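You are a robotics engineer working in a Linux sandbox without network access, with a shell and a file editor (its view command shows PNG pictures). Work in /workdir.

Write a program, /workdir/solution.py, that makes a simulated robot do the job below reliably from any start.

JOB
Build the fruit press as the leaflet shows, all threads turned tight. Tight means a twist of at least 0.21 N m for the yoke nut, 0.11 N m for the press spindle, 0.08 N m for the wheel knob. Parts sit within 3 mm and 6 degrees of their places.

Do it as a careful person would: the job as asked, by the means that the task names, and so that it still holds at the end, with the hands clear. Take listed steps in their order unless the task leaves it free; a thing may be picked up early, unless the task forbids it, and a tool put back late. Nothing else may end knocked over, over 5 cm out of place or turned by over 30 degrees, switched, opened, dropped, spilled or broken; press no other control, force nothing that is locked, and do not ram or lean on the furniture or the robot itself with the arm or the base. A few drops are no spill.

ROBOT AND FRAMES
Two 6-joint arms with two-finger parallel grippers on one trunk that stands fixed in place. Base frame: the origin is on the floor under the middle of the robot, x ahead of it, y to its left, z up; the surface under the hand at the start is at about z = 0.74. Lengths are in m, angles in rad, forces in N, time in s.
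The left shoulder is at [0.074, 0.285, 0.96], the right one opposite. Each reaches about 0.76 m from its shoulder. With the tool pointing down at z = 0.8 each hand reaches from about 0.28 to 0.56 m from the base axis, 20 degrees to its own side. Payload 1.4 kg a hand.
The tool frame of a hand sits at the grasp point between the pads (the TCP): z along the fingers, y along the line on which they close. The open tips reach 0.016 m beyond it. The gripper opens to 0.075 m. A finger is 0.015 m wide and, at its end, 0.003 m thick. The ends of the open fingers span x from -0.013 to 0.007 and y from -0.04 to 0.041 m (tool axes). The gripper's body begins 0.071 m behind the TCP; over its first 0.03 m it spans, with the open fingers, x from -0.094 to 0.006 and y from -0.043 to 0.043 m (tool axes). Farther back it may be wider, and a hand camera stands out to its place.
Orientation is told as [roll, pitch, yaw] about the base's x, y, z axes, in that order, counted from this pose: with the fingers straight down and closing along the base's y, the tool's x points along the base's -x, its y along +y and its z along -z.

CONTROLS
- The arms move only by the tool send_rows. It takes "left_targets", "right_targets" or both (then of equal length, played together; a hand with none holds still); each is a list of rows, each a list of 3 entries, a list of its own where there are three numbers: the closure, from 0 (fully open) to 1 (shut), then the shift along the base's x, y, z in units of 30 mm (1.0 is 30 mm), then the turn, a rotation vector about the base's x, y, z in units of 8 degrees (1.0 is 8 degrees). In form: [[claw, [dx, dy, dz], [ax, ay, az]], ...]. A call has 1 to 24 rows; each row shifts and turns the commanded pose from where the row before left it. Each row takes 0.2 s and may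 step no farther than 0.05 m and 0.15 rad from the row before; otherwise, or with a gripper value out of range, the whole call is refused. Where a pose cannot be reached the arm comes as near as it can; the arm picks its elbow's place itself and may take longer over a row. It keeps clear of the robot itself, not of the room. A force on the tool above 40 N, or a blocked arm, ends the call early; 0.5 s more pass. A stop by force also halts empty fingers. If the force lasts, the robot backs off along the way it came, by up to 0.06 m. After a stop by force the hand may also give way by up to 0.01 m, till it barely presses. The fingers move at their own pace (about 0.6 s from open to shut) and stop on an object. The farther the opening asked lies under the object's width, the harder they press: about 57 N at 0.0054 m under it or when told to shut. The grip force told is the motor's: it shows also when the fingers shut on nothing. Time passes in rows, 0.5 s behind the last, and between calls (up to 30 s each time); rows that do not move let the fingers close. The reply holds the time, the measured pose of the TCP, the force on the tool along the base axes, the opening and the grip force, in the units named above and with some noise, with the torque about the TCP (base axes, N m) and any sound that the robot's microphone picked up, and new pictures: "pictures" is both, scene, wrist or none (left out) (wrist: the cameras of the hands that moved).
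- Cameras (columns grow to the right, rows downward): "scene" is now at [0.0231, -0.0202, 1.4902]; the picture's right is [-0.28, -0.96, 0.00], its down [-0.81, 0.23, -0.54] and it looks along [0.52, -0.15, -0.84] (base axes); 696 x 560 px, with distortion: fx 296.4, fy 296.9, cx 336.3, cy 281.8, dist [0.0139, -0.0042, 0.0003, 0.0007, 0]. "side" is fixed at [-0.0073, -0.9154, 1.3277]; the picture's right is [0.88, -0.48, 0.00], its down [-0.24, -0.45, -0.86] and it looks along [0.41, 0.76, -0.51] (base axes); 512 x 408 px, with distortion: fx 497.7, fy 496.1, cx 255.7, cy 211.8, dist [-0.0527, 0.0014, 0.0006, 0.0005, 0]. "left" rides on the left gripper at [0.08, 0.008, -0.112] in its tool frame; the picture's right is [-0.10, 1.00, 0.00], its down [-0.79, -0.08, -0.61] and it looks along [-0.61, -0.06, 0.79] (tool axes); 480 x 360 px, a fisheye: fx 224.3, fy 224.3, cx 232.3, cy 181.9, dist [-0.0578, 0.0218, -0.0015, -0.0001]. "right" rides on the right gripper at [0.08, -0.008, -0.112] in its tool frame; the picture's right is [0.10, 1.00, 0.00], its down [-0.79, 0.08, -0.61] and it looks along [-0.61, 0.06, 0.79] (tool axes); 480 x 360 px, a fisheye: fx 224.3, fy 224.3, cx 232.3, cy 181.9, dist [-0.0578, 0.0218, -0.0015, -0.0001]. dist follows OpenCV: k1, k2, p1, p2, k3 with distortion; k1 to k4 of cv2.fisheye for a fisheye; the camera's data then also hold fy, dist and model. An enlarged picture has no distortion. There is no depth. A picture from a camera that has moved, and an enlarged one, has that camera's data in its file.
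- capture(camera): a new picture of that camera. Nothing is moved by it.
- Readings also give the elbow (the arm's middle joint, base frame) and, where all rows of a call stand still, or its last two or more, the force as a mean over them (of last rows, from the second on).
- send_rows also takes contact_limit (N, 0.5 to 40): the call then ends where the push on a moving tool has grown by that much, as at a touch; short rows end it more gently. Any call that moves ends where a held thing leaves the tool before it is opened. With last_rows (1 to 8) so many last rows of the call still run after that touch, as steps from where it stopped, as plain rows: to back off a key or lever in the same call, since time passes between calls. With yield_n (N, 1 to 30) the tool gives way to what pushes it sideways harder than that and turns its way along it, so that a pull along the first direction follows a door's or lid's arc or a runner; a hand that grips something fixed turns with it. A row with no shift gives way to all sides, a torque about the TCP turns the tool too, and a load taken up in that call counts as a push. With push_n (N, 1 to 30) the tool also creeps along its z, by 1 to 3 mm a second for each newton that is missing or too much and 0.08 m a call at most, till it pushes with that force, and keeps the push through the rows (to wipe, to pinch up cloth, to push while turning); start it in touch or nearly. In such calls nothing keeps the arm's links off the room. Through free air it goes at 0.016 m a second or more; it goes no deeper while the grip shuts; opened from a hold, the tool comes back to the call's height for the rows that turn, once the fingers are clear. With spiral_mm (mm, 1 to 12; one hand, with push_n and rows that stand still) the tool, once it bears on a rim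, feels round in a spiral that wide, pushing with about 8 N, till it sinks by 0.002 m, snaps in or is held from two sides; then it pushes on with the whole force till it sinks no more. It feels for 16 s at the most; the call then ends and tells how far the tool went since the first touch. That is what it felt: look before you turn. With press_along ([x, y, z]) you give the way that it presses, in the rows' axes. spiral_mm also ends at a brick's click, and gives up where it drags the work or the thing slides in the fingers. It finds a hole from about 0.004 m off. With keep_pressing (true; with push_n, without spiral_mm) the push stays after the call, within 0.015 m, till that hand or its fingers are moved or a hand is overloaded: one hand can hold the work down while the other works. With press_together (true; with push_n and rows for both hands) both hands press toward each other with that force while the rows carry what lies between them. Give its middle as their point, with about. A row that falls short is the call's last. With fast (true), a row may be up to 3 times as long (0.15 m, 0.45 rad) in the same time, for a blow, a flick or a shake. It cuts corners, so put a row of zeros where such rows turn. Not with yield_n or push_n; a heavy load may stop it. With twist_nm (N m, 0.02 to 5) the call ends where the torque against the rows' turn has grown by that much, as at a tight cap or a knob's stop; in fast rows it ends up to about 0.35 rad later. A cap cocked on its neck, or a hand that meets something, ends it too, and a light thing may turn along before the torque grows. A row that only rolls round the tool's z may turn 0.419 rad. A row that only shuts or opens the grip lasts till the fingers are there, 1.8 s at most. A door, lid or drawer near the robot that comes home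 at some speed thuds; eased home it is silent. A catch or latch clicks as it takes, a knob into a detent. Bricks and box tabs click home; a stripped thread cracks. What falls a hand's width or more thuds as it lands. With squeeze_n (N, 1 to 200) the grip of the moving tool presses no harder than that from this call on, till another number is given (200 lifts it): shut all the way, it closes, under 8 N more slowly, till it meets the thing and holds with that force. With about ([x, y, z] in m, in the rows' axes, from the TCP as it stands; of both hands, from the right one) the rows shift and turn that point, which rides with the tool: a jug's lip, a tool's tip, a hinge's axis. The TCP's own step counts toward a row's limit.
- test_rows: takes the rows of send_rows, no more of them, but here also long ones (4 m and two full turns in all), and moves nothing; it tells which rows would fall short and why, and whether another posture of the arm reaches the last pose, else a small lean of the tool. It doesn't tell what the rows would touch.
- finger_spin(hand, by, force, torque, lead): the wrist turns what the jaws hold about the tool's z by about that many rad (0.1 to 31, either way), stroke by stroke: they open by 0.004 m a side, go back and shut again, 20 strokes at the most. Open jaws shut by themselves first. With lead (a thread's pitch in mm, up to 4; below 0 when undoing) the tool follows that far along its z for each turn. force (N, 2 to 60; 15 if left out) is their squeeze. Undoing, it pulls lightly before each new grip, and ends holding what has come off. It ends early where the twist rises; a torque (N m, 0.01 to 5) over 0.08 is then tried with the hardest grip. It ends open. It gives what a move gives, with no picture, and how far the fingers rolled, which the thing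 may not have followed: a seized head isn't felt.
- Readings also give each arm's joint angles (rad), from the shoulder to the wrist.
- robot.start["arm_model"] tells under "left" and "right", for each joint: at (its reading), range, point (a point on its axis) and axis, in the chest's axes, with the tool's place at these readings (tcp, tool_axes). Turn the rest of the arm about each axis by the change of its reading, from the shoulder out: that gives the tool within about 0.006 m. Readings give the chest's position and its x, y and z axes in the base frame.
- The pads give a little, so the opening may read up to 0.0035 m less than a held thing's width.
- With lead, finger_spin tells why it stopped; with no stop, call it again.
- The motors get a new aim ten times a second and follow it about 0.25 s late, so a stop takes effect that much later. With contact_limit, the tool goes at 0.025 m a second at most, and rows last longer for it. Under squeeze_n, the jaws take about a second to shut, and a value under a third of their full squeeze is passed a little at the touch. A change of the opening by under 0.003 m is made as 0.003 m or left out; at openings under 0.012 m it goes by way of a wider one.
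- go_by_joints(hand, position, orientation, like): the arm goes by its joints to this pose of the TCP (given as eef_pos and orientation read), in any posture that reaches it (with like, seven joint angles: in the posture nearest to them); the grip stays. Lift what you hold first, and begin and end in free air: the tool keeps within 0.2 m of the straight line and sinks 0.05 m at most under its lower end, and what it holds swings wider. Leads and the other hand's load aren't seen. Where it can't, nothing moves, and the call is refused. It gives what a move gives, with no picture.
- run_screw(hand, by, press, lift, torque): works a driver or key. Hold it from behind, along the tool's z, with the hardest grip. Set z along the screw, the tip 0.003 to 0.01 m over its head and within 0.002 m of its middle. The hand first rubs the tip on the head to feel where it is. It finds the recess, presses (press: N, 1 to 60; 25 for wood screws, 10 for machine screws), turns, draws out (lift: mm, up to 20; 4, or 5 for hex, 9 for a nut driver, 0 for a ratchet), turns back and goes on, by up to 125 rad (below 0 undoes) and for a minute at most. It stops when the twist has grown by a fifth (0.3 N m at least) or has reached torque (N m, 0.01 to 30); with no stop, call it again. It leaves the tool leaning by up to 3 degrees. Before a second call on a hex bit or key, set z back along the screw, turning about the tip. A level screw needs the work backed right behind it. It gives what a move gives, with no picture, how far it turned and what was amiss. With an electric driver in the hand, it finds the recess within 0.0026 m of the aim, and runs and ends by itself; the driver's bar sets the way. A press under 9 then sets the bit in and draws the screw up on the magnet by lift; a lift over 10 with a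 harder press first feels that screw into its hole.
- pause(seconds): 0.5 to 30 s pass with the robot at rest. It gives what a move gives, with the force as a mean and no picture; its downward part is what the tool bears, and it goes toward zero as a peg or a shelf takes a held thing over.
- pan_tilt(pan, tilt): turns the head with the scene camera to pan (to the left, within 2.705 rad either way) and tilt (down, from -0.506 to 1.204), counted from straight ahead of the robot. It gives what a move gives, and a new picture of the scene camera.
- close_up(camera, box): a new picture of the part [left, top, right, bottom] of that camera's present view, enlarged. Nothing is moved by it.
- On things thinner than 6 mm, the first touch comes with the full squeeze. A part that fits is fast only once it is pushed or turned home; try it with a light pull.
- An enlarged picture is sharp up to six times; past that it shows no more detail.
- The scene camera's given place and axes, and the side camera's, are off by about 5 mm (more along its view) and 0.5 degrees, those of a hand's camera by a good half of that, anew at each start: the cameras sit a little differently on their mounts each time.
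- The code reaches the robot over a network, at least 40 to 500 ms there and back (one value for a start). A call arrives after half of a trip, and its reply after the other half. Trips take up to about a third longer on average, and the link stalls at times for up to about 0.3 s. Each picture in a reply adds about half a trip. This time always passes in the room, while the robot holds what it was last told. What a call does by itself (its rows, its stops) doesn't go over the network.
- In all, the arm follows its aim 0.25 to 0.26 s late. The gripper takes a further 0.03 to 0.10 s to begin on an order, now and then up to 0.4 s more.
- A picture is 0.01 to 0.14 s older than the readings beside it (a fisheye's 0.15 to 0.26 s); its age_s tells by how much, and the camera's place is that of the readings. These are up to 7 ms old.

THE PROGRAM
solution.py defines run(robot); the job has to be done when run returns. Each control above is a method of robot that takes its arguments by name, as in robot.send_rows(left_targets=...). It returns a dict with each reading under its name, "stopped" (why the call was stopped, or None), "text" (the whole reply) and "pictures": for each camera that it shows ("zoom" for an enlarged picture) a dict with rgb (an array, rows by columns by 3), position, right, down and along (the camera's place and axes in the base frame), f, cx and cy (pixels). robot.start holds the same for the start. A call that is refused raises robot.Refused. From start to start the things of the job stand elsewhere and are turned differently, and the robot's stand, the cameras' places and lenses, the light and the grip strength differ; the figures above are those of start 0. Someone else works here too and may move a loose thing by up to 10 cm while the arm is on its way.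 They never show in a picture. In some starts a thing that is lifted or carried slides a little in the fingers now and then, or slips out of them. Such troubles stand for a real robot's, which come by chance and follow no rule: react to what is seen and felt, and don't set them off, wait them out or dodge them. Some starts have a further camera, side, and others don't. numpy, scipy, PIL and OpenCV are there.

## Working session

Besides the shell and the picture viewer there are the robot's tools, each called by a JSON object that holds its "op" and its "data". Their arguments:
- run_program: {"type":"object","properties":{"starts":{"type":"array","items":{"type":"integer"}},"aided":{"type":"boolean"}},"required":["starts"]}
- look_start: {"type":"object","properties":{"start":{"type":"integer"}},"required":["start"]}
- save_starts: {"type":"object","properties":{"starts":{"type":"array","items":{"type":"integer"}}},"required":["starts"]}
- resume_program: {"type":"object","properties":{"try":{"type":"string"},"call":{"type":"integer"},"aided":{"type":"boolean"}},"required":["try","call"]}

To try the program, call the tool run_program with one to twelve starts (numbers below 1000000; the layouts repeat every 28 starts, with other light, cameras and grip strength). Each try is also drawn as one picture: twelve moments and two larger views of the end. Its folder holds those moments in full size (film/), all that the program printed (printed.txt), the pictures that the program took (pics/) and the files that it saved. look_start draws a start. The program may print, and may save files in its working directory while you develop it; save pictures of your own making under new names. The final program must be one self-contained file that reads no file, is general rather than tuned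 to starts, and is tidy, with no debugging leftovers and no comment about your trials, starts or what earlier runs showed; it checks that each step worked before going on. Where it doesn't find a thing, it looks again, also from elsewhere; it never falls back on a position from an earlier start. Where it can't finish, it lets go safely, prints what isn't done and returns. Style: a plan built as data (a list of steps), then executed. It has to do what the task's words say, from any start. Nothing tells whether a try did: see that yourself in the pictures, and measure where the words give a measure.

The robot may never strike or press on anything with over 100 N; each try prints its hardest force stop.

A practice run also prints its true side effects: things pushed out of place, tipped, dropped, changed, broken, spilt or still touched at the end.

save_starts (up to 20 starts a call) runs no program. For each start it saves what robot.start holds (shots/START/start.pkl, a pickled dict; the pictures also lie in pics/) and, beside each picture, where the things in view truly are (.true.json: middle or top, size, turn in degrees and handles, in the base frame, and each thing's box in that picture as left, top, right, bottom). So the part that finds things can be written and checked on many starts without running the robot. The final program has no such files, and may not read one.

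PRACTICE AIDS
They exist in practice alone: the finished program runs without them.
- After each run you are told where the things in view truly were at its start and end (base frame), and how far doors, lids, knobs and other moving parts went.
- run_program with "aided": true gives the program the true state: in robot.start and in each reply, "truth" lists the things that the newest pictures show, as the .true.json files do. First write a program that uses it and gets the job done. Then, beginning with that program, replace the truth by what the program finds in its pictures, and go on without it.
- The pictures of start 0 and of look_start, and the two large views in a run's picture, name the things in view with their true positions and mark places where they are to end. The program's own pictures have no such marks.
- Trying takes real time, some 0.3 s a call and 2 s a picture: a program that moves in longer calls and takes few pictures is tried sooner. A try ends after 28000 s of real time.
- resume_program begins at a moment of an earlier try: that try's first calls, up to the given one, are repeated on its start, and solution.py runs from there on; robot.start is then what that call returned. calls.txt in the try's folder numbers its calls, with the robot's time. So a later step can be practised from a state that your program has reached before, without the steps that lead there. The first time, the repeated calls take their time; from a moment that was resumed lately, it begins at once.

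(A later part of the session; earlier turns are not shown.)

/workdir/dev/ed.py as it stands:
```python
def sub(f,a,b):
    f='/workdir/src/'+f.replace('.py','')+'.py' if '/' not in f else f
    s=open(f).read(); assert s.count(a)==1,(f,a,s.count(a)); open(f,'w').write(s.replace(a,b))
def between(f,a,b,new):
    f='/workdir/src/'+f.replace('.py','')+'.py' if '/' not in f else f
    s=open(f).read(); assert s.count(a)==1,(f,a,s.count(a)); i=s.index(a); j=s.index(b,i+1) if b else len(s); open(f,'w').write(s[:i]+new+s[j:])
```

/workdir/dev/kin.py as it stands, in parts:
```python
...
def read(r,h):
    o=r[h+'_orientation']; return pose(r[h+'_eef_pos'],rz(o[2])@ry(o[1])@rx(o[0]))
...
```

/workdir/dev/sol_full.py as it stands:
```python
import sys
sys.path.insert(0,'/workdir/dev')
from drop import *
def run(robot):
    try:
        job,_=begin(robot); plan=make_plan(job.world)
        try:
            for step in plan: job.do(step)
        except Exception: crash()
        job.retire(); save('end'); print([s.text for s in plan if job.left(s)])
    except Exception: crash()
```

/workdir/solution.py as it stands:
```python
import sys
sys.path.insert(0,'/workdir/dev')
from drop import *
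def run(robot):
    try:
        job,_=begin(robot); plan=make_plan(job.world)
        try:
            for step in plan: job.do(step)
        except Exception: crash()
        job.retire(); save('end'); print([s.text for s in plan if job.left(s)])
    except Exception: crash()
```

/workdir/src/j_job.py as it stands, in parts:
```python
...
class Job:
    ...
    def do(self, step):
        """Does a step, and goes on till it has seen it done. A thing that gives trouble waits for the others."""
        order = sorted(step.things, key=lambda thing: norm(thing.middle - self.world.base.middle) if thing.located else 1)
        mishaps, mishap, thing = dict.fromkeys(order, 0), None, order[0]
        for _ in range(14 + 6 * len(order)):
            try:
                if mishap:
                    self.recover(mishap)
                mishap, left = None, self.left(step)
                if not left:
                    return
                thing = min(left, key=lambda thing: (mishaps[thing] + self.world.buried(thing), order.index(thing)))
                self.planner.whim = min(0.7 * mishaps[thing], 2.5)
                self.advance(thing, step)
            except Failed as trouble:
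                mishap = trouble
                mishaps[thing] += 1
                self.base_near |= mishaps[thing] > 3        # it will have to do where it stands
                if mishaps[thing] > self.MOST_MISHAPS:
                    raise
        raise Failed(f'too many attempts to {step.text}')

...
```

```bash
cd /workdir; cat src/d_vision.py src/e_survey.py
```

```text
# ---------------------------------------------------------------- pictures

class View:
    """A picture with its camera."""

    def __init__(self, picture):
        self.rgb = picture['rgb']
        self.size = np.array(self.rgb.shape[1::-1])
        self.focal = np.array([picture['f'], picture.get('fy', picture['f'])])
        self.centre = np.array([picture['cx'], picture['cy']])
        self.model, self.dist = picture.get('model'), picture.get('dist')
        u, _, v = np.linalg.svd(np.c_[picture['right'], picture['down'], picture['along']])
        self.pose = pose(picture['position'], u @ v)
        smooth = cv2.GaussianBlur(self.rgb.astype(np.float32), (0, 0), 0.7)
        self.gx = cv2.Sobel(smooth, cv2.CV_32F, 1, 0, scale=1 / 8)
        self.gy = cv2.Sobel(smooth, cv2.CV_32F, 0, 1, scale=1 / 8)
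        self.faint = max(1.5, 1.7 * np.median(np.sqrt((self.gx ** 2 + self.gy ** 2).sum(2))[::3, ::3]))
        self.screens, self._edge_maps = [], {}      # screens: the parts of the hand in it

    def palette(self):
        return Palette(self)

    def _pixels(self, local):
        k = self.dist
        if self.model == 'fisheye':
            r = norm(local[..., :2], axis=-1, keepdims=True) + 1e-12
            angle = np.arctan2(r, local[..., 2:])
            plane = local[..., :2] / r * angle * np.polyval([*k[::-1], 1], angle ** 2)
        else:
            plane = local[..., :2] / np.maximum(local[..., 2:], 1e-3)
            if self.model == 'radial':
                a, b = plane[..., :1], plane[..., 1:]
                r2 = np.minimum(a * a + b * b, 3)
                plane = plane * (1 + k[0] * r2 + k[1] * r2 * r2) + np.concatenate(
                    [2 * k[2] * a * b + k[3] * (r2 + 2 * a * a), k[2] * (r2 + 2 * b * b) + 2 * k[3] * a * b], -1)
        return plane * self.focal + self.centre

    def project(self, points):
        return self._pixels((np.asarray(points, float) - self.pose[:3, 3]) @ self.pose[:3, :3])

    def slopes(self, points):
        """The points' pixels, and how these move with the points (n by 2 by 3)."""
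        pixels = self.project(points)
        return pixels, np.stack([(self.project(points + step) - pixels) / 1e-5 for step in np.eye(3) * 1e-5], -1)

    def inside(self, pixels, border=3):
        within = ((pixels >= border) & (pixels <= self.size - 1 - border)).all(-1)
        if self.model == 'fisheye':
            within &= norm((pixels - self.centre) / self.focal, axis=-1) < 1.02
        return within

    def colours(self, pixels):
        where = np.clip(np.round(pixels).astype(int), 0, self.size - 1)
        return self.rgb[where[..., 1], where[..., 0]].astype(float)

    def _strength(self, across2, along2):
        power = np.maximum(across2 - 2 * along2, 0)
        return power / (power + 4 * self.faint ** 2) * (power > self.faint ** 2)

    def edges_across(self, pixels, normals, reach, keep=4):
        """The strongest edges on a line through each pixel: their offsets along the normal, and strengths."""
        steps = np.arange(-reach - 1, reach + 1.01, 0.5, dtype=np.float32)
        grid = (pixels[:, None] + steps[:, None] * normals[:, None]).astype(np.float32)
        gx, gy = (cv2.remap(g, grid, None, cv2.INTER_CUBIC) for g in (self.gx, self.gy))
        nx, ny = normals[:, :1, None].astype(np.float32), normals[:, 1:, None].astype(np.float32)
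        across, along = ((gx * nx + gy * ny) ** 2).sum(2), ((gy * nx - gx * ny) ** 2).sum(2)
        before, here, after = across[:, :-2], across[:, 1:-1], across[:, 2:]
        strength = self._strength(here, along[:, 1:-1]) * ((here >= before) & (here > after))
        where = steps[1:-1] + 0.25 * (after - before) / np.maximum(2 * here - before - after, 1e-6)
        best = np.argsort(-strength * (1 - 0.3 * (steps[1:-1] / reach) ** 2), 1)[:, :keep]
        return np.take_along_axis(where, best, 1).clip(-99, 99), np.take_along_axis(strength, best, 1)

    def edge_maps(self, width=3):
        """For eight directions, how much each pixel's neighbourhood stands out by an edge across that direction."""
        if width not in self._edge_maps:
            xx, xy, yy = (self.gx ** 2).sum(2), (self.gx * self.gy).sum(2), (self.gy ** 2).sum(2)
            maps = []
            for angle in np.arange(8) * np.pi / 8:
                c, s = np.float32(np.cos(angle)), np.float32(np.sin(angle))
                across = c * c * xx + 2 * c * s * xy + s * s * yy
                edges = self._strength(across, 1.5 * (xx + yy - across)).astype(np.float32)
                near = cv2.GaussianBlur(cv2.dilate(edges, np.ones((width, width))), (0, 0), width / 3)
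                maps.append(near - 0.5 * cv2.blur(near, (7 * width, 7 * width)))
            self._edge_maps[width] = np.pad(np.array(maps), ((0, 0), (1, 1), (1, 1)))
        return self._edge_maps[width]


# ---------------------------------------------------------------- fitting models to a picture

@dataclass(eq=False)
class Freedom:
    """How far something may lie from where it is thought to be: columns of spread are twists in the pivot frame."""
    pivot: np.ndarray
    spread: np.ndarray

    def motion(self, amounts):
        return self.pivot @ offset(self.spread @ amounts) @ inv(self.pivot)

    def rates(self, points):
        """How the points move with each column (n by 3 by columns)."""
        shifts, turns = self.pivot[:3, :3] @ self.spread[:3], self.pivot[:3, :3] @ self.spread[3:]
        return shifts + np.cross(turns.T, (points - self.pivot[:3, 3])[:, None]).transpose(0, 2, 1)


def freedom(pivot, shift_mm, turn_deg):
    spread = np.diag(np.r_[np.broadcast_to(shift_mm, 3) * MM, np.broadcast_to(turn_deg, 3) * DEG])
    return Freedom(pivot, spread[:, spread.any(0)])


@dataclass(eq=False)
class Item:
    """A shape in a fit. It moves with its freedoms; one that rides on the hand keeps its place in the picture."""
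    shape: Shape
    pose: np.ndarray
    freedoms: tuple = ()
    rides: bool = False
    seen: int = 0            # edge points in view
    match: float = 0.0       # share of them that lie on an edge of the picture
    weakest: float = 0.0     # the same for the direction of edges that fits worst

    @property
    def fits(self):
        return self.seen >= 12 and self.match >= self.shape.evidence[0] and self.weakest >= self.shape.evidence[1]


def hidden(points, eye, items):
    """Which points the items hide from the eye."""
    behind = np.zeros(len(points), bool)
    for item in items:
        back = inv(item.pose)
        behind[~behind] = item.shape.hides(apply(back, points[~behind]), apply(back, eye))
    return behind


class Fit:
    """Moves a camera and some items, within their freedoms, till the items' edges lie on those of a picture."""
    SPACING = 3.0            # px between edge points
    NOISE = 1.2              # px; allows for errors that neighbouring points share

    def __init__(self, view, items, camera=None, screens=(), after=None):
        """after: a fit of other items to the same picture, whose result is taken as given."""
        self.view, self.items, self.camera, self.screens = view, items, camera, list(screens)
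        self.columns, count = (dict(after.columns), len(after.amounts)) if after else ({}, 0)
        for free in ([camera] if camera else []) + [f for item in items for f in item.freedoms]:
            if free not in self.columns:
                self.columns[free] = slice(count, count + free.spread.shape[1])
                count += free.spread.shape[1]
        self.amounts, self.covariance, self.score = np.zeros(count), np.eye(count), 0.0
        if after:
            known = len(after.amounts)
            self.amounts[:known], self.covariance[:known, :known] = after.amounts, after.covariance
        self.expected, self.sureness = self.amounts.copy(), inv(self.covariance)

    def start_from(self, other):
        for free in self.columns.keys() & other.columns.keys():
            self.amounts[self.columns[free]] = other.amounts[other.columns[free]]
        return self

    def moved(self, free):
        return free.motion(self.amounts[self.columns[free]]) if free else np.eye(4)

    def pose_of(self, item):
        """The item's fitted pose; for one that rides, as it would be with the camera unmoved."""
        T = item.pose
        for free in item.freedoms[::-1]:
            T = self.moved(free) @ T
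        return T

    def _apparent(self, item):
        return self.pose_of(item) if item.rides else inv(self.moved(self.camera)) @ self.pose_of(item)

    def _sample(self):
        """Picks the edge points that are in view."""
        eye, poses = self.view.pose[:3, 3], [self._apparent(item) for item in self.items + self.screens]
        local, owner = [], []
        for index, (item, T) in enumerate(zip(self.items, poses)):
            edges = item.shape.edges_from(apply(inv(T), eye))
            scale = self.view.focal[0] / norm(apply(T, item.shape.centre) - eye)
            edges = edges[::max(1, int(round(self.SPACING / (scale * EDGE_STEP))))]
            points = apply(T, edges[:, :3])
            rays = (points - eye) / norm(points - eye, axis=1, keepdims=True)
            good = self.view.inside(self.view.project(points)) & (rays @ self.view.pose[:3, 2] > 0.2)
            good &= np.abs((rays * (edges[:, 3:] @ T[:3, :3].T)).sum(1)) < 0.96
            local.append(edges[good])
            owner.append(np.full(good.sum(), index))
        self.local, self.owner = np.vstack(local), np.concatenate(owner)
        visible = ~hidden(self._points()[0], eye, [Item(item.shape, T) for item, T in zip(self.items + self.screens, poses)])
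        self.local, self.owner = self.local[visible], self.owner[visible]
        return len(self.owner) >= 8

    def count(self):
        """How many edge points are in view."""
        self._sample()
        return len(self.owner)

    def _points(self):
        poses = np.array([self._apparent(item) for item in self.items])[self.owner]
        return (np.einsum('nij,nj->ni', poses[:, :3, :3], self.local[:, :3]) + poses[:, :3, 3],
                np.einsum('nij,nj->ni', poses[:, :3, :3], self.local[:, 3:]))

    def _linearise(self):
        """The points' pixels, the edges' normals there, and how the pixels move with the amounts."""
        points, directions = self._points()
        pixels, slopes = self.view.slopes(points)
        along = np.einsum('nij,nj->ni', slopes, directions)
        normals = np.c_[-along[:, 1], along[:, 0]] / (norm(along, axis=1, keepdims=True) + 1e-12)
        rates = np.zeros((len(points), 3, len(self.amounts)))
        camera = self.moved(self.camera)
        for index, item in enumerate(self.items):
            mine = np.flatnonzero(self.owner == index)
            for free in item.freedoms if len(mine) else ():
                rates[mine, :, self.columns[free]] = (free.rates(points[mine]) if item.rides else
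                                                      camera[:3, :3].T @ free.rates(apply(camera, points[mine])))
        if self.camera:
            fixed = ~np.array([item.rides for item in self.items])[self.owner]
            rates[fixed, :, self.columns[self.camera]] = -self.camera.rates(points[fixed])
        return pixels, normals, slopes @ rates

    def refine(self, reaches=(5, 2.5), resample=True):
        """Pulls the edges onto those of the picture, from as many pixels away as the first reach."""
        for reach in reaches:
            if resample and not self._sample():
                self.score = 0.0
                for item in self.items:
                    item.seen, item.match, item.weakest = 0, 0.0, 0.0
                return self
            pixels, normals, rates = self._linearise()
            where, strength = self.view.edges_across(pixels, normals, reach)
            J, start = np.einsum('ni,nik->nk', normals, rates), self.amounts.copy()
            for width in np.geomspace(reach / 1.7, 0.7, 7):
                misses = where - (J @ (self.amounts - start))[:, None]
                pull = strength * np.exp(-0.5 * (misses / width) ** 2)
                weight = pull.sum(1) / (pull.sum(1) + 0.15) / max(self.NOISE, width) ** 2
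                miss = (pull * misses).sum(1) / (pull.sum(1) + 1e-9)
                information = J.T @ (J * weight[:, None]) + self.sureness
                self.amounts = self.amounts + np.linalg.solve(
                    information, J.T @ (weight * miss) - self.sureness @ (self.amounts - self.expected))
        self.covariance = inv(information)
        misses = where - (J @ (self.amounts - start))[:, None]
        self.hits = (np.minimum(2 * strength, 1) * np.exp(-0.5 * (misses / 0.9) ** 2)).max(1)
        surprise = self.amounts - self.expected
        self.score = self.hits.sum() - 0.25 * len(self.hits) - 0.5 * surprise @ self.sureness @ surprise
        facing = (normals @ [np.cos(np.arange(12) * np.pi / 12), np.sin(np.arange(12) * np.pi / 12)]) ** 4
        for index, item in enumerate(self.items):
            mine = self.owner == index
            item.seen, item.match = mine.sum(), self.hits[mine].sum() / max(mine.sum(), 1)
            item.weakest = ((self.hits[mine] @ facing[mine] + 4 * item.match) / (facing[mine].sum(0) + 4)).min()
        return self

    def search(self, tries=4, budget=12000):
        """Tries a grid over the freedoms that move the picture most, then refines the best places."""
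        if not self._sample():
            return self.refine()
        pixels, normals, rates = (a[::max(1, len(self.owner) // 350)] for a in self._linearise())
        spread = np.linalg.cholesky(inv(self.sureness))
        _, sizes, ways = np.linalg.svd(rates.reshape(-1, len(spread)) @ spread / np.sqrt(len(pixels)), False)
        step = 2.0
        while np.prod(2 * np.floor(2.7 * sizes / step) + 1) > budget:
            step *= 1.1
        counts = np.floor(2.7 * sizes / step).astype(int)
        used = np.flatnonzero(counts)
        if not len(used):
            return self.refine()
        grid = np.array(list(itertools.product(*(range(-n, n + 1) for n in counts[used]))), float)
        strides = spread @ ways[used].T * step / sizes[used]
        sigmas = norm(grid * step / sizes[used], axis=1)
        grid, sigmas = grid[sigmas < 3.3], sigmas[sigmas < 3.3]
        shifts = (rates @ strides).astype(np.float32) @ grid.T.astype(np.float32)
        columns, rows = (np.clip(shifts[:, k] + (pixels[:, k, None] + 1.5).astype(np.float32), 0,
                                 self.view.size[k] + 1).astype(np.int32) for k in (0, 1))
        direction = np.round(np.arctan2(normals[:, 1], normals[:, 0]) / (np.pi / 8)).astype(int) % 8
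        maps = self.view.edge_maps(2 * int(max(1, step / 2.5)) + 1)
        scores = maps[direction[:, None], rows, columns].mean(0) - 0.002 * sigmas ** 2
        start, results, top = self.amounts, [], scores.max()
        for _ in range(tries):
            best = scores.argmax()
            if results and scores[best] < 0.7 * top:
                break
            self.amounts = start + strides @ grid[best]
            self.refine((max(4, 1.5 * step), max(3, 0.8 * step), 2.5), resample=False)
            results.append((self.score, self.amounts))
            scores[norm(grid - grid[best], axis=1) < 2.5] = -9
        self.amounts = max(results, key=lambda result: result[0])[1]
        return self.refine((3, 2))

    @property
    def match(self):
        return sum(item.match * item.seen for item in self.items) / max(1, sum(item.seen for item in self.items))


# ---------------------------------------------------------------- finding things in a wide picture

def ground_grid(step, z=TABLE_Z):
    """Points on the table's plane, as far as any arm reaches."""
    x, y = np.meshgrid(np.arange(0.08, 0.9, step), np.arange(-0.8, 0.8, step), indexing='ij')
    points = np.c_[x.ravel(), y.ravel(), np.full(x.size, z)]
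    return points[np.min([norm(points[:, :2] - SHOULDER[hand][:2], axis=1) for hand in HANDS], 0) < 0.8]


def stitched(tiles):
    """One picture out of enlarged pictures from one place."""
    f = np.mean([tile['f'] for tile in tiles])
    boxes = np.array([(np.array([[0, 0], tile['rgb'].shape[1::-1]]) - [tile['cx'], tile['cy']]) * f / tile['f']
                      for tile in tiles])
    low = boxes[:, 0].min(0)
    size = tuple((boxes[:, 1].max(0) - low).astype(int).tolist())
    rgb = np.zeros((size[1], size[0], 3), np.uint8)
    for tile, box in zip(tiles, boxes):
        warp = np.c_[np.eye(2) * f / tile['f'], box[0] - low]
        cv2.warpAffine(tile['rgb'], warp, size, rgb, cv2.INTER_CUBIC, cv2.BORDER_TRANSPARENT)
    return {**tiles[0], 'rgb': rgb, 'f': f, 'cx': -low[0], 'cy': -low[1]}


class Palette:
    """The colours of a picture, counted from that of the table, which is what most of the work area shows."""

    def __init__(self, view):
        rgb = cv2.GaussianBlur(view.rgb.astype(np.float32), (0, 0), 1.0)
        logs, self.masks = np.log(rgb + 3), {}
        self.bleached = {'cream': rgb.min(2) > 240, 'table': rgb[..., 2] > np.maximum(249, rgb[..., 0] - 1)}
        self.chroma, self.light = logs[..., [0, 2]] - logs[..., 1:2], logs[..., 1]
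        pixels = view.project(ground_grid(0.008))
        columns, rows = pixels[view.inside(pixels)].round().astype(int).T
        lit = self.light[rows, columns] > np.percentile(self.light[rows, columns], 80) - 0.6
        chroma, light = self.chroma[rows, columns][lit], self.light[rows, columns][lit]
        blueness = chroma[:, 1] - chroma[:, 0]
        table = np.abs(blueness - np.percentile(blueness, 80)) < 0.07
        self.chroma -= np.median(chroma[table], 0)
        self.light -= np.median(light[table])

    def mask(self, names):
        """How much each pixel is like one of these colours, which bright light may bleach."""
        if not self.masks.keys() >= set(names):
            for name in set(names) - self.masks.keys():
                colour, spread = np.float32(COLOURS[name][:2]), COLOURS[name][2]
                strength = np.clip(self.chroma @ colour / max(colour @ colour, 1e-6), COLOURS[name][3], 1.3)
                stray = ((self.chroma - strength[..., None] * colour) ** 2).sum(2)
                self.masks[name] = np.exp(-0.5 * stray / (spread * (0.5 + 0.5 * strength)) ** 2)
                if name == 'black':
                    self.masks[name] *= self.light < cv2.blur(self.light, (61, 61)) - 0.3
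                if name in self.bleached:
                    self.masks[name] = np.maximum(self.masks[name], 0.5 * self.bleached[name])
        return np.max([self.masks[name] for name in names], 0)


def outline_from_above(shape, rest):
    """Edge points, points on the top, and points on the table around it, for a shape that lies in the pose rest."""
    edges = np.c_[apply(rest, shape.edges[:, :3]), shape.edges[:, 3:] @ rest[:3, :3].T]
    eye = apply(inv(rest), UP * 5)
    edges = edges[~shape.hides(shape.edges[:, :3], eye) & (np.abs(edges[:, 5]) < 0.7)]
    skin = apply(rest, shape.skin)
    low, high = skin.min(0)[:2] - 0.012, skin.max(0)[:2] + 0.012
    x, y = np.random.default_rng(0).uniform(low, high, (1500, 2)).T
    z = np.max([solid.heights(rest, x, y) for solid in shape.solids], 0)
    tops, beside = np.c_[x, y, z][z > 0], np.c_[x, y, 0 * x][z <= 0]
    return edges[np.linspace(0, len(edges) - 1, 70).astype(int)], tops[:40], beside[:25]


def candidates(view, mask, shape, rest, looks, places, count=4):
    """The likeliest poses of a shape on the table, by the picture's edges and by its colour's mask, if that is given."""
    edges, tops, beside = outline_from_above(shape, rest)
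    reach = norm(tops[:, :2], axis=1).max()
    turns = [rz(yaw) for yaw in (np.arange(0, 2 * np.pi / looks, min(0.25, 0.005 / reach)) if looks else [0])]
    places = places[view.inside(view.project(places))]
    if not len(places):
        return []
    mask = None if mask is None else np.pad(mask, 1)

    def scores(places, turns, maps=None):
        pixels, slopes = (a.astype(np.float32) for a in view.slopes(places))

        def cells(points):
            where = (slopes.reshape(-1, 3) @ points.T.astype(np.float32)).reshape(len(places), 2, -1) + pixels[..., None]
            return tuple(np.clip(where[:, k] + 1.5, 0, view.size[k] + 1).astype(np.int32) for k in (1, 0))
        rows = np.zeros((len(turns), len(places)))
        for row, turn in zip(rows, turns):
            if mask is not None:
                row += 0.4 * mask[cells(tops @ turn.T)].mean(1) - 0.4 * mask[cells(beside @ turn.T)].mean(1)
            if maps is not None:
                along = slopes @ turn @ edges[:, 3:].T
                direction = np.round(np.arctan2(along[:, 0], -along[:, 1]) / (np.pi / 8)).astype(int) % 8
                row += maps[(direction, *cells(edges[:, :3] @ turn.T))].mean(1)
        return rows
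    rough = scores(places, turns[::2], view.edge_maps(9)) if mask is None else scores(places, turns[::4])
    places = places[np.argsort(-rough.max(0))[:500]]
    places = (places[:, None] + np.array(list(itertools.product((-2, 2), (-2, 2), (0,)))) * MM).reshape(-1, 3)
    table, found = scores(places, turns, view.edge_maps()), []
    for _ in range(count):
        turn, place = np.unravel_index(table.argmax(), table.shape)
        found.append(pose(places[place], turns[turn]) @ rest)
        table[:, norm(places - places[place], axis=1) < min(0.5 * reach, 0.012)] = -9
    return found


def colour_share(view, mask, shape, T, rest, screens):
    """How much of the visible top of a shape at T has its colour."""
    points = apply(T @ inv(rest), outline_from_above(shape, rest)[1])
    pixels = view.project(points[~hidden(points, view.pose[:3, 3], screens)])
    return mask[tuple(pixels[view.inside(pixels)].round().astype(int).T[::-1])].sum() / max(len(pixels), 10)
```

```bash
cd /workdir; ls runs/040_start98 | head -30; ls runs/040_start98/film; cat runs/040_start98/printed.txt | tail -5
```

```text
calls.txt
film
film.png
log.txt
looks
ov
pics
printed.txt
solution.py
00_0s.png
01_54s.png
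02_102s.png
03_143s.png
04_211s.png
05_339s.png
06_471s.png
07_724s.png
08_846s.png
09_993s.png
10_1226s.png
11_1416s.png
[]
```

```bash
cd /workdir/dev; cat > e_.py <<'E'
from ed import *
sub('j_job','''                mishap = trouble
                mishaps[thing] += 1
''','''                print(f'Trying again: {trouble}.')
                mishap = trouble
                mishaps[thing] += 1
''')
sub('k_plan','''            job.do(step)
''','''            job.do(step)
            print(f'Done: {step.text}.')
''')
E
python3 e_.py; cd ..; cat > dev/unused.py <<'E'
import ast,glob,re,collections
src=''.join(open(f).read() for f in sorted(glob.glob('/workdir/src/*.py')))
t=ast.parse(src); words=collections.Counter(re.findall(r'[A-Za-z_]\w*',src))
for n in ast.walk(t):
    names=[n.name] if isinstance(n,(ast.FunctionDef,ast.ClassDef)) else [n.id] if isinstance(n,ast.Name) and isinstance(n.ctx,ast.Store) else [n.attr] if isinstance(n,ast.Attribute) and isinstance(n.ctx,ast.Store) else []
    for x in names:
        if words[x]==1: print('once',x,n.lineno)
for f in ast.walk(t):
    if isinstance(f,ast.FunctionDef):
        loads={n.id for n in ast.walk(f) if isinstance(n,ast.Name) and isinstance(n.ctx,ast.Load)}
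        st={n.id for n in ast.walk(f) if isinstance(n,ast.Name) and isinstance(n.ctx,ast.Store)}|{a.arg for a in f.args.args}
        for x in st-loads-{'_','self'}: print('unused',f.name,x)
for i,l in enumerate(src.split('\n')):
    if len(l)>128: print('long',i+1,len(l))
E
python3 dev/unused.py; cp dev/sol_full.py solution.py; rm -rf /tmp/src_041; cp -r src /tmp/src_041
```

```text
once run 2665
once __post_init__ 240
unused candidates row
unused scores row
long 419 129
long 1255 133
long 2377 132
long 2454 131
```

{"op": "run_program", "data": {"starts": [20,21,22,23]}}

```text
start 20: the program ran to its end; ended at 1468 s after 686 calls; force stops 0; side effects: none; picture: runs/041_start20/film.png
truly, at the start (base frame, m): press base middle [0.483, -0.126, 0.826], turned -87.0 degrees; sieve base middle [0.448, 0.158, 0.749], turned 86.0 degrees; beech stave middle [0.275, -0.275, 0.786], turned -19.0 degrees; beech stave middle [0.257, -0.327, 0.786], turned -19.0 degrees; beech stave middle [0.239, -0.379, 0.786], turned -19.0 degrees; beech stave middle [0.221, -0.431, 0.786], turned -19.0 degrees; beech stave middle [0.203, -0.483, 0.786], turned -19.0 degrees; beech stave middle [0.327, -0.293, 0.786], turned -19.0 degrees; beech stave middle [0.31, -0.345, 0.786], turned -19.0 degrees; beech stave middle [0.292, -0.397, 0.786], turned -19.0 degrees; beech stave middle [0.274, -0.449, 0.786], turned -19.0 degrees; beech stave middle [0.256, -0.501, 0.786], turned -19.0 degrees; top hoop middle [0.644, 0.102, 0.747], turned 4.0 degrees; press block middle [0.526, -0.316, 0.782], turned -144.0 degrees; thrust cap middle [0.296, -0.186, 0.748], turned -168.0 degrees; press yoke middle [0.377, -0.37, 0.752], turned -106.0 degrees
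truly, at the end (base frame, m): press base middle [0.399, -0.123, 0.826], turned -87.0 degrees; sieve base middle [0.411, -0.124, 0.771], turned -15.0 degrees; beech stave middle [0.363, -0.111, 0.803], turned -15.0 degrees; beech stave middle [0.46, -0.136, 0.803], turned -15.0 degrees; beech stave middle [0.384, -0.166, 0.803], turned -123.0 degrees; beech stave middle [0.457, -0.106, 0.803], turned 22.0 degrees; beech stave middle [0.442, -0.162, 0.803], turned 129.0 degrees; beech stave middle [0.414, -0.174, 0.803], turned -87.0 degrees; beech stave middle [0.438, -0.082, 0.803], turned -123.0 degrees; beech stave middle [0.364, -0.142, 0.803], turned -159.0 degrees; beech stave middle [0.408, -0.074, 0.803], turned 93.0 degrees; beech stave middle [0.379, -0.085, 0.803], turned 129.0 degrees; top hoop middle [0.411, -0.124, 0.836], turned -15.0 degrees; press block middle [0.41, -0.123, 0.807], turned -141.0 degrees; thrust cap middle [0.41, -0.124, 0.844], turned 134.0 degrees; press yoke middle [0.411, -0.123, 0.894], turned -87.0 degrees
Trying again: the press base does not follow.
[]

start 21: the program ran to its end; ended at 2118 s after 902 calls; force stops 0; side effects: none; picture: runs/041_start21/film.png
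truly, at the start (base frame, m): press base middle [0.582, 0.011, 0.826], turned -85.0 degrees; sieve base middle [0.565, 0.242, 0.749], turned 1.0 degrees; beech stave middle [0.372, -0.225, 0.786], turned -4.0 degrees; beech stave middle [0.367, -0.28, 0.786], turned -4.0 degrees; beech stave middle [0.363, -0.335, 0.786], turned -4.0 degrees; beech stave middle [0.359, -0.39, 0.786], turned -4.0 degrees; beech stave middle [0.355, -0.445, 0.786], turned -4.0 degrees; beech stave middle [0.428, -0.23, 0.786], turned -4.0 degrees; beech stave middle [0.423, -0.285, 0.786], turned -4.0 degrees; beech stave middle [0.419, -0.339, 0.786], turned -4.0 degrees; beech stave middle [0.415, -0.394, 0.786], turned -4.0 degrees; beech stave middle [0.411, -0.449, 0.786], turned -4.0 degrees; top hoop middle [0.736, 0.257, 0.747], turned -174.0 degrees; press block middle [0.616, -0.238, 0.782], turned 68.0 degrees; thrust cap middle [0.396, -0.161, 0.748], turned -109.0 degrees; press yoke middle [0.489, -0.251, 0.752], turned -96.0 degrees
truly, at the end (base frame, m): press base middle [0.406, -0.068, 0.826], turned -81.0 degrees; sieve base middle [0.419, -0.068, 0.771], turned -46.0 degrees; beech stave middle [0.454, -0.104, 0.803], turned -46.0 degrees; beech stave middle [0.412, -0.018, 0.803], turned -81.0 degrees; beech stave middle [0.395, -0.112, 0.803], turned -117.0 degrees; beech stave middle [0.37, -0.06, 0.803], turned 171.0 degrees; beech stave middle [0.464, -0.046, 0.803], turned 26.0 degrees; beech stave middle [0.384, -0.032, 0.803], turned -45.0 degrees; beech stave middle [0.468, -0.077, 0.803], turned -10.0 degrees; beech stave middle [0.426, -0.117, 0.803], turned -81.0 degrees; beech stave middle [0.374, -0.09, 0.803], turned -153.0 degrees; beech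 stave middle [0.442, -0.024, 0.803], turned 63.0 degrees; top hoop middle [0.42, -0.067, 0.836], turned 171.0 degrees; press block middle [0.418, -0.068, 0.807], turned 97.0 degrees; thrust cap middle [0.418, -0.069, 0.844], turned 9.0 degrees; press yoke middle [0.418, -0.066, 0.894], turned -82.0 degrees
Trying again: the yoke is not where it was.
Trying again: the press base does not follow.
[]

start 22: the program ran to its end; ended at 1995 s after 962 calls; force stops 0; side effects: fp cap on the floor; picture: runs/041_start22/film.png
truly, at the start (base frame, m): press base middle [0.47, -0.081, 0.826], turned -109.0 degrees; sieve base middle [0.454, 0.146, 0.749], turned -100.0 degrees; beech stave middle [0.272, -0.237, 0.786], turned -11.0 degrees; beech stave middle [0.262, -0.291, 0.786], turned -11.0 degrees; beech stave middle [0.251, -0.345, 0.786], turned -11.0 degrees; beech stave middle [0.241, -0.399, 0.786], turned -11.0 degrees; beech stave middle [0.231, -0.453, 0.786], turned -11.0 degrees; beech stave middle [0.327, -0.247, 0.786], turned -11.0 degrees; beech stave middle [0.317, -0.301, 0.786], turned -11.0 degrees; beech stave middle [0.306, -0.355, 0.786], turned -11.0 degrees; beech stave middle [0.296, -0.409, 0.786], turned -11.0 degrees; beech stave middle [0.286, -0.463, 0.786], turned -11.0 degrees; top hoop middle [0.674, 0.191, 0.747], turned -65.0 degrees; press block middle [0.497, -0.308, 0.782], turned 179.0 degrees; thrust cap middle [0.301, -0.146, 0.748], turned 85.0 degrees; press yoke middle [0.386, -0.356, 0.752], turned -102.0 degrees
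truly, at the end (base frame, m): press base middle [0.368, -0.08, 0.826], turned -111.0 degrees; sieve base middle [0.38, -0.085, 0.771], turned -148.0 degrees; beech stave middle [0.419, -0.117, 0.803], turned -40.0 degrees; beech stave middle [0.33, -0.082, 0.803], turned -4.0 degrees; beech stave middle [0.361, -0.132, 0.803], turned 68.0 degrees; beech stave middle [0.399, -0.039, 0.803], turned 68.0 degrees; beech stave middle [0.392, -0.134, 0.803], turned 104.0 degrees; beech stave middle [0.342, -0.053, 0.803], turned -40.0 degrees; beech stave middle [0.423, -0.058, 0.803], turned -148.0 degrees; beech stave middle [0.338, -0.112, 0.803], turned 32.0 degrees; beech stave middle [0.43, -0.089, 0.803], turned 176.0 degrees; beech stave middle [0.368, -0.037, 0.803], turned 104.0 degrees; top hoop middle [0.381, -0.085, 0.836], turned -148.0 degrees; press block middle [0.38, -0.086, 0.807], turned -146.0 degrees; thrust cap middle [0.38, -0.085, 0.844], turned 32.0 degrees; press yoke middle [0.379, -0.085, 0.894], turned 69.0 degrees
Trying again: the right arm stopped in row 4 (right hand): the held thing left the tool; the commanded pose is now the measured one.
Trying again: the knob is not where it was.
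Trying again: the knob is not where it was.
Trying again: the knob is not where it was.
Trying again: the knob is not where it was.
Trying again: the knob is not where it was.
Trying again: the knob is not where it was.
Trying again: the knob is not where it was.
[960] lib.Missing: the knob is not where it was
['screw the spindle down tight', 'screw the knob tight']

start 23: the program ran to its end; ended at 1653 s after 670 calls; force stops 0; side effects: none; picture: runs/041_start23/film.png
truly, at the start (base frame, m): press base middle [0.47, -0.131, 0.826], turned -109.0 degrees; sieve base middle [0.452, 0.103, 0.749], turned -109.0 degrees; beech stave middle [0.272, -0.308, 0.786], turned -16.0 degrees; beech stave middle [0.257, -0.361, 0.786], turned -16.0 degrees; beech stave middle [0.242, -0.414, 0.786], turned -16.0 degrees; beech stave middle [0.227, -0.467, 0.786], turned -16.0 degrees; beech stave middle [0.212, -0.52, 0.786], turned -16.0 degrees; beech stave middle [0.326, -0.324, 0.786], turned -16.0 degrees; beech stave middle [0.311, -0.377, 0.786], turned -16.0 degrees; beech stave middle [0.296, -0.43, 0.786], turned -16.0 degrees; beech stave middle [0.281, -0.482, 0.786], turned -16.0 degrees; beech stave middle [0.266, -0.535, 0.786], turned -16.0 degrees; top hoop middle [0.644, -0.012, 0.747], turned -125.0 degrees; press block middle [0.566, -0.345, 0.782], turned 90.0 degrees; thrust cap middle [0.269, -0.241, 0.748], turned -110.0 degrees; press yoke middle [0.377, -0.398, 0.752], turned -105.0 degrees
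truly, at the end (base frame, m): press base middle [0.409, -0.148, 0.826], turned -110.0 degrees; sieve base middle [0.421, -0.151, 0.771], turned -38.0 degrees; beech stave middle [0.371, -0.15, 0.803], turned -2.0 degrees; beech stave middle [0.435, -0.199, 0.803], turned 106.0 degrees; beech stave middle [0.404, -0.198, 0.803], turned 70.0 degrees; beech stave middle [0.462, -0.123, 0.803], turned 34.0 degrees; beech stave middle [0.407, -0.103, 0.803], turned 106.0 degrees; beech stave middle [0.382, -0.121, 0.803], turned -38.0 degrees; beech stave middle [0.438, -0.105, 0.803], turned 70.0 degrees; beech stave middle [0.38, -0.179, 0.803], turned -146.0 degrees; beech stave middle [0.471, -0.153, 0.803], turned -2.0 degrees; beech stave middle [0.46, -0.182, 0.803], turned 142.0 degrees; top hoop middle [0.42, -0.15, 0.836], turned -74.0 degrees; press block middle [0.421, -0.151, 0.807], turned 115.0 degrees; thrust cap middle [0.42, -0.151, 0.844], turned -130.0 degrees; press yoke middle [0.421, -0.153, 0.894], turned 70.0 degrees
[]
```

```bash
cd /workdir; for s in 22; do echo == $s; python3 dev/sm.py runs/041_start$s | cut -c1-200 | head -90; done
```

```text
== 22
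== runs/041_start22
13 thrust cap right 0/0 10/10 1.1 >table @6 calls 6+0 looks 3 (39.8 6.8 0.0 0.0 0.0 -30.0)
19 thrust cap right 0/0 10/10 1.1 >table @18 put@25 calls 6+9 looks 4 (-2.4 -0.0 0.0 0.0 0.0 0.0)
34 knob right 0/0 10/10 1.1 >table @33 put@41 calls 7+10 looks 4 (-2.4 -0.9 0.0 0.0 0.0 0.0)
  51 PULL (-109.3 -12.0 0.0)
  75 TEXT stopped in row 2 (right hand): the arm was blocked; the commanded pose is now the measured one stopped in row 2 (right hand):
  80 PULL (-19.8 3.0 0.0)
100 sieve left 20/20 10/10 2.4 @99 calls 8+0 looks 3 (-201.6 137.8 -22.0 0.0 0.0 81.5)
108 sieve left 10/10 10/10 1.8 @107 put@114 calls 6+18 looks 7 (0.8 0.5 -0.3 -0.2 -0.2 -0.8)
132 stave 10 right 20/20 10/10 2.5 @131 put@140 calls 8+12 looks 5 (0.3 -0.1 0.0 0.3 -0.0 0.7)
152 stave 5 right 0/0 10/10 1.3 @151 put@158 calls 6+12 looks 5 (0.3 0.1 -0.0 -0.3 -0.5 -0.7)
170 stave 9 right 0/0 10/10 1.5 @169 put@176 calls 6+13 looks 5 (0.1 -0.0 -0.0 -0.2 -0.0 -0.3)
189 stave 4 right 0/0 10/10 1.5 @188 put@196 calls 7+13 looks 5 (-0.1 0.3 -0.2 0.4 -0.0 -0.5)
209 stave 8 right 0/0 10/10 1.6 @208 put@215 calls 6+13 looks 5 (0.6 -0.2 0.1 0.1 -0.0 0.9)
228 stave 3 right 0/0 10/6 1.9 @227 put@235 calls 7+12 looks 5 (-0.1 0.0 -0.1 -0.2 -0.1 -1.0)
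247 stave 7 right 10/10 10/10 1.9 @246 put@254 calls 7+14 looks 5 (-0.2 0.0 -0.1 -0.3 -0.4 -0.3)
268 stave 2 right 10/10 10/6 2.3 @267 put@275 calls 7+19 looks 6 (0.3 -0.0 0.2 -0.4 -0.2 0.0)
294 stave 6 right 30/30 10/10 4.2 @293 put@302 calls 8+13 looks 5 (-0.2 0.0 0.0 -0.4 -0.2 -0.3)
315 stave 1 right 10/10 10/10 1.5 @314 put@322 calls 7+12 looks 5 (0.1 0.1 -0.0 -0.4 -0.0 -0.4)
334 hoop left 30/30 10/10 4.3 @333 put@341 calls 7+18 looks 7 (0.4 0.5 0.0 0.2 0.0 0.0)
359 press block right 10/10 10/10 1.5 @358 put@367 calls 8+17 looks 7 (-0.8 -0.1 -0.5 -0.1 -0.5 0.0)
384 thrust cap right 0/0 10/10 1.3 @383 put@390 calls 6+11 looks 5 (-0.1 0.2 0.7 -0.7 0.1 -0.0)
401 yoke right 0/0 10/10 1.6 @400 put@408
  409 TEXT stopped in row 4 (right hand): the held thing left the tool; the commanded pose is now the measured one stopped in row 4 (rig
  410 NOTE mishap the right arm stopped in row 4 (right hand): the held thing left the tool; the commanded pose is now the measured one
  413 MISSING None ['yoke']
  422 FOUND yoke (390 -360 752) tilt 0 None
  422 NOTE still missing []
422 yoke right 0/0 10/10 2.1 @415 put@428 calls 6+11 looks 5 (-0.2 0.2 -0.9 0.2 0.2 0.5)
439 second nut right 0/0 10/10 1.4 @438 put@447
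  457 NOTE caught True screw@457
  489 TEXT stopped in row 8 (right hand): the torque grew by the amount asked; the commanded pose is now the measured one stopped in row
  491 TEXT stopped in row 6 (right hand): the torque grew by the amount asked; the commanded pose is now the measured one stopped in row
  492 SCREWED second nut True calls 8+49 looks 6 (-0.3 -0.5 -0.1 -0.6 0.7 -35.9)
496 first nut left 10/10 10/10 2.4 @495 put@504
  514 NOTE caught True screw@514
  547 TEXT stopped in row 4 (left hand): the torque grew by the amount asked; the commanded pose is now the measured one stopped in row 
  549 TEXT stopped in row 4 (left hand): the torque grew by the amount asked; the commanded pose is now the measured one stopped in row 
  550 SCREWED first nut True calls 8+50 looks 6 (0.1 -0.1 0.3 1.3 0.3 -2.7)
554 spindle right 10/10 10/10 3.4 @553 calls 6+0 looks 3 (-337.9 105.2 -105.1 -0.5 -0.1 -110.5)
560 spindle right 10/10 10/10 3.3 @557 put@566 screw@575
  593 TEXT stopped in row 4 (right hand): the torque grew by the amount asked; the commanded pose is now the measured one stopped in row
  595 TEXT stopped in row 4 (right hand): the torque grew by the amount asked; the commanded pose is now the measured one stopped in row
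  596 SCREWED spindle True calls 6+34 looks 5 (-0.4 0.3 1.4 -0.2 -0.3 -0.2)
600 hand wheel left 20/20 10/10 3.6 @599 put@607 calls 7+16 looks 6 (0.1 0.1 0.6 -0.2 -0.4 -0.3)
623 knob right 0/0 10/10 2.7 @622 put@631
  644 NOTE caught True screw@644
  647 TEXT None heard: thud, thud, thud, thud
  654 NOTE mishap the knob is not where it was
  654 MISSING knob []
  705 NOTE still missing []
  711 NOTE mishap the knob is not where it was
  711 MISSING knob []
  762 NOTE still missing []
  769 NOTE mishap the knob is not where it was
  769 MISSING knob []
  820 NOTE still missing []
820 knob right 10/10 10/10 4.1 @818
  826 NOTE mishap the knob is not where it was
  826 MISSING knob []
  876 NOTE still missing []
876 knob right 11/10 10/10 5.1 @874
  883 NOTE mishap the knob is not where it was
  883 MISSING knob []
  894 FOUND spindle (391 -88 905) tilt 0 None
  894 NOTE still missing []
  900 NOTE mishap the knob is not where it was
  900 MISSING knob []
  953 NOTE still missing []
  !lib.Missing: the knob is not where it was
```

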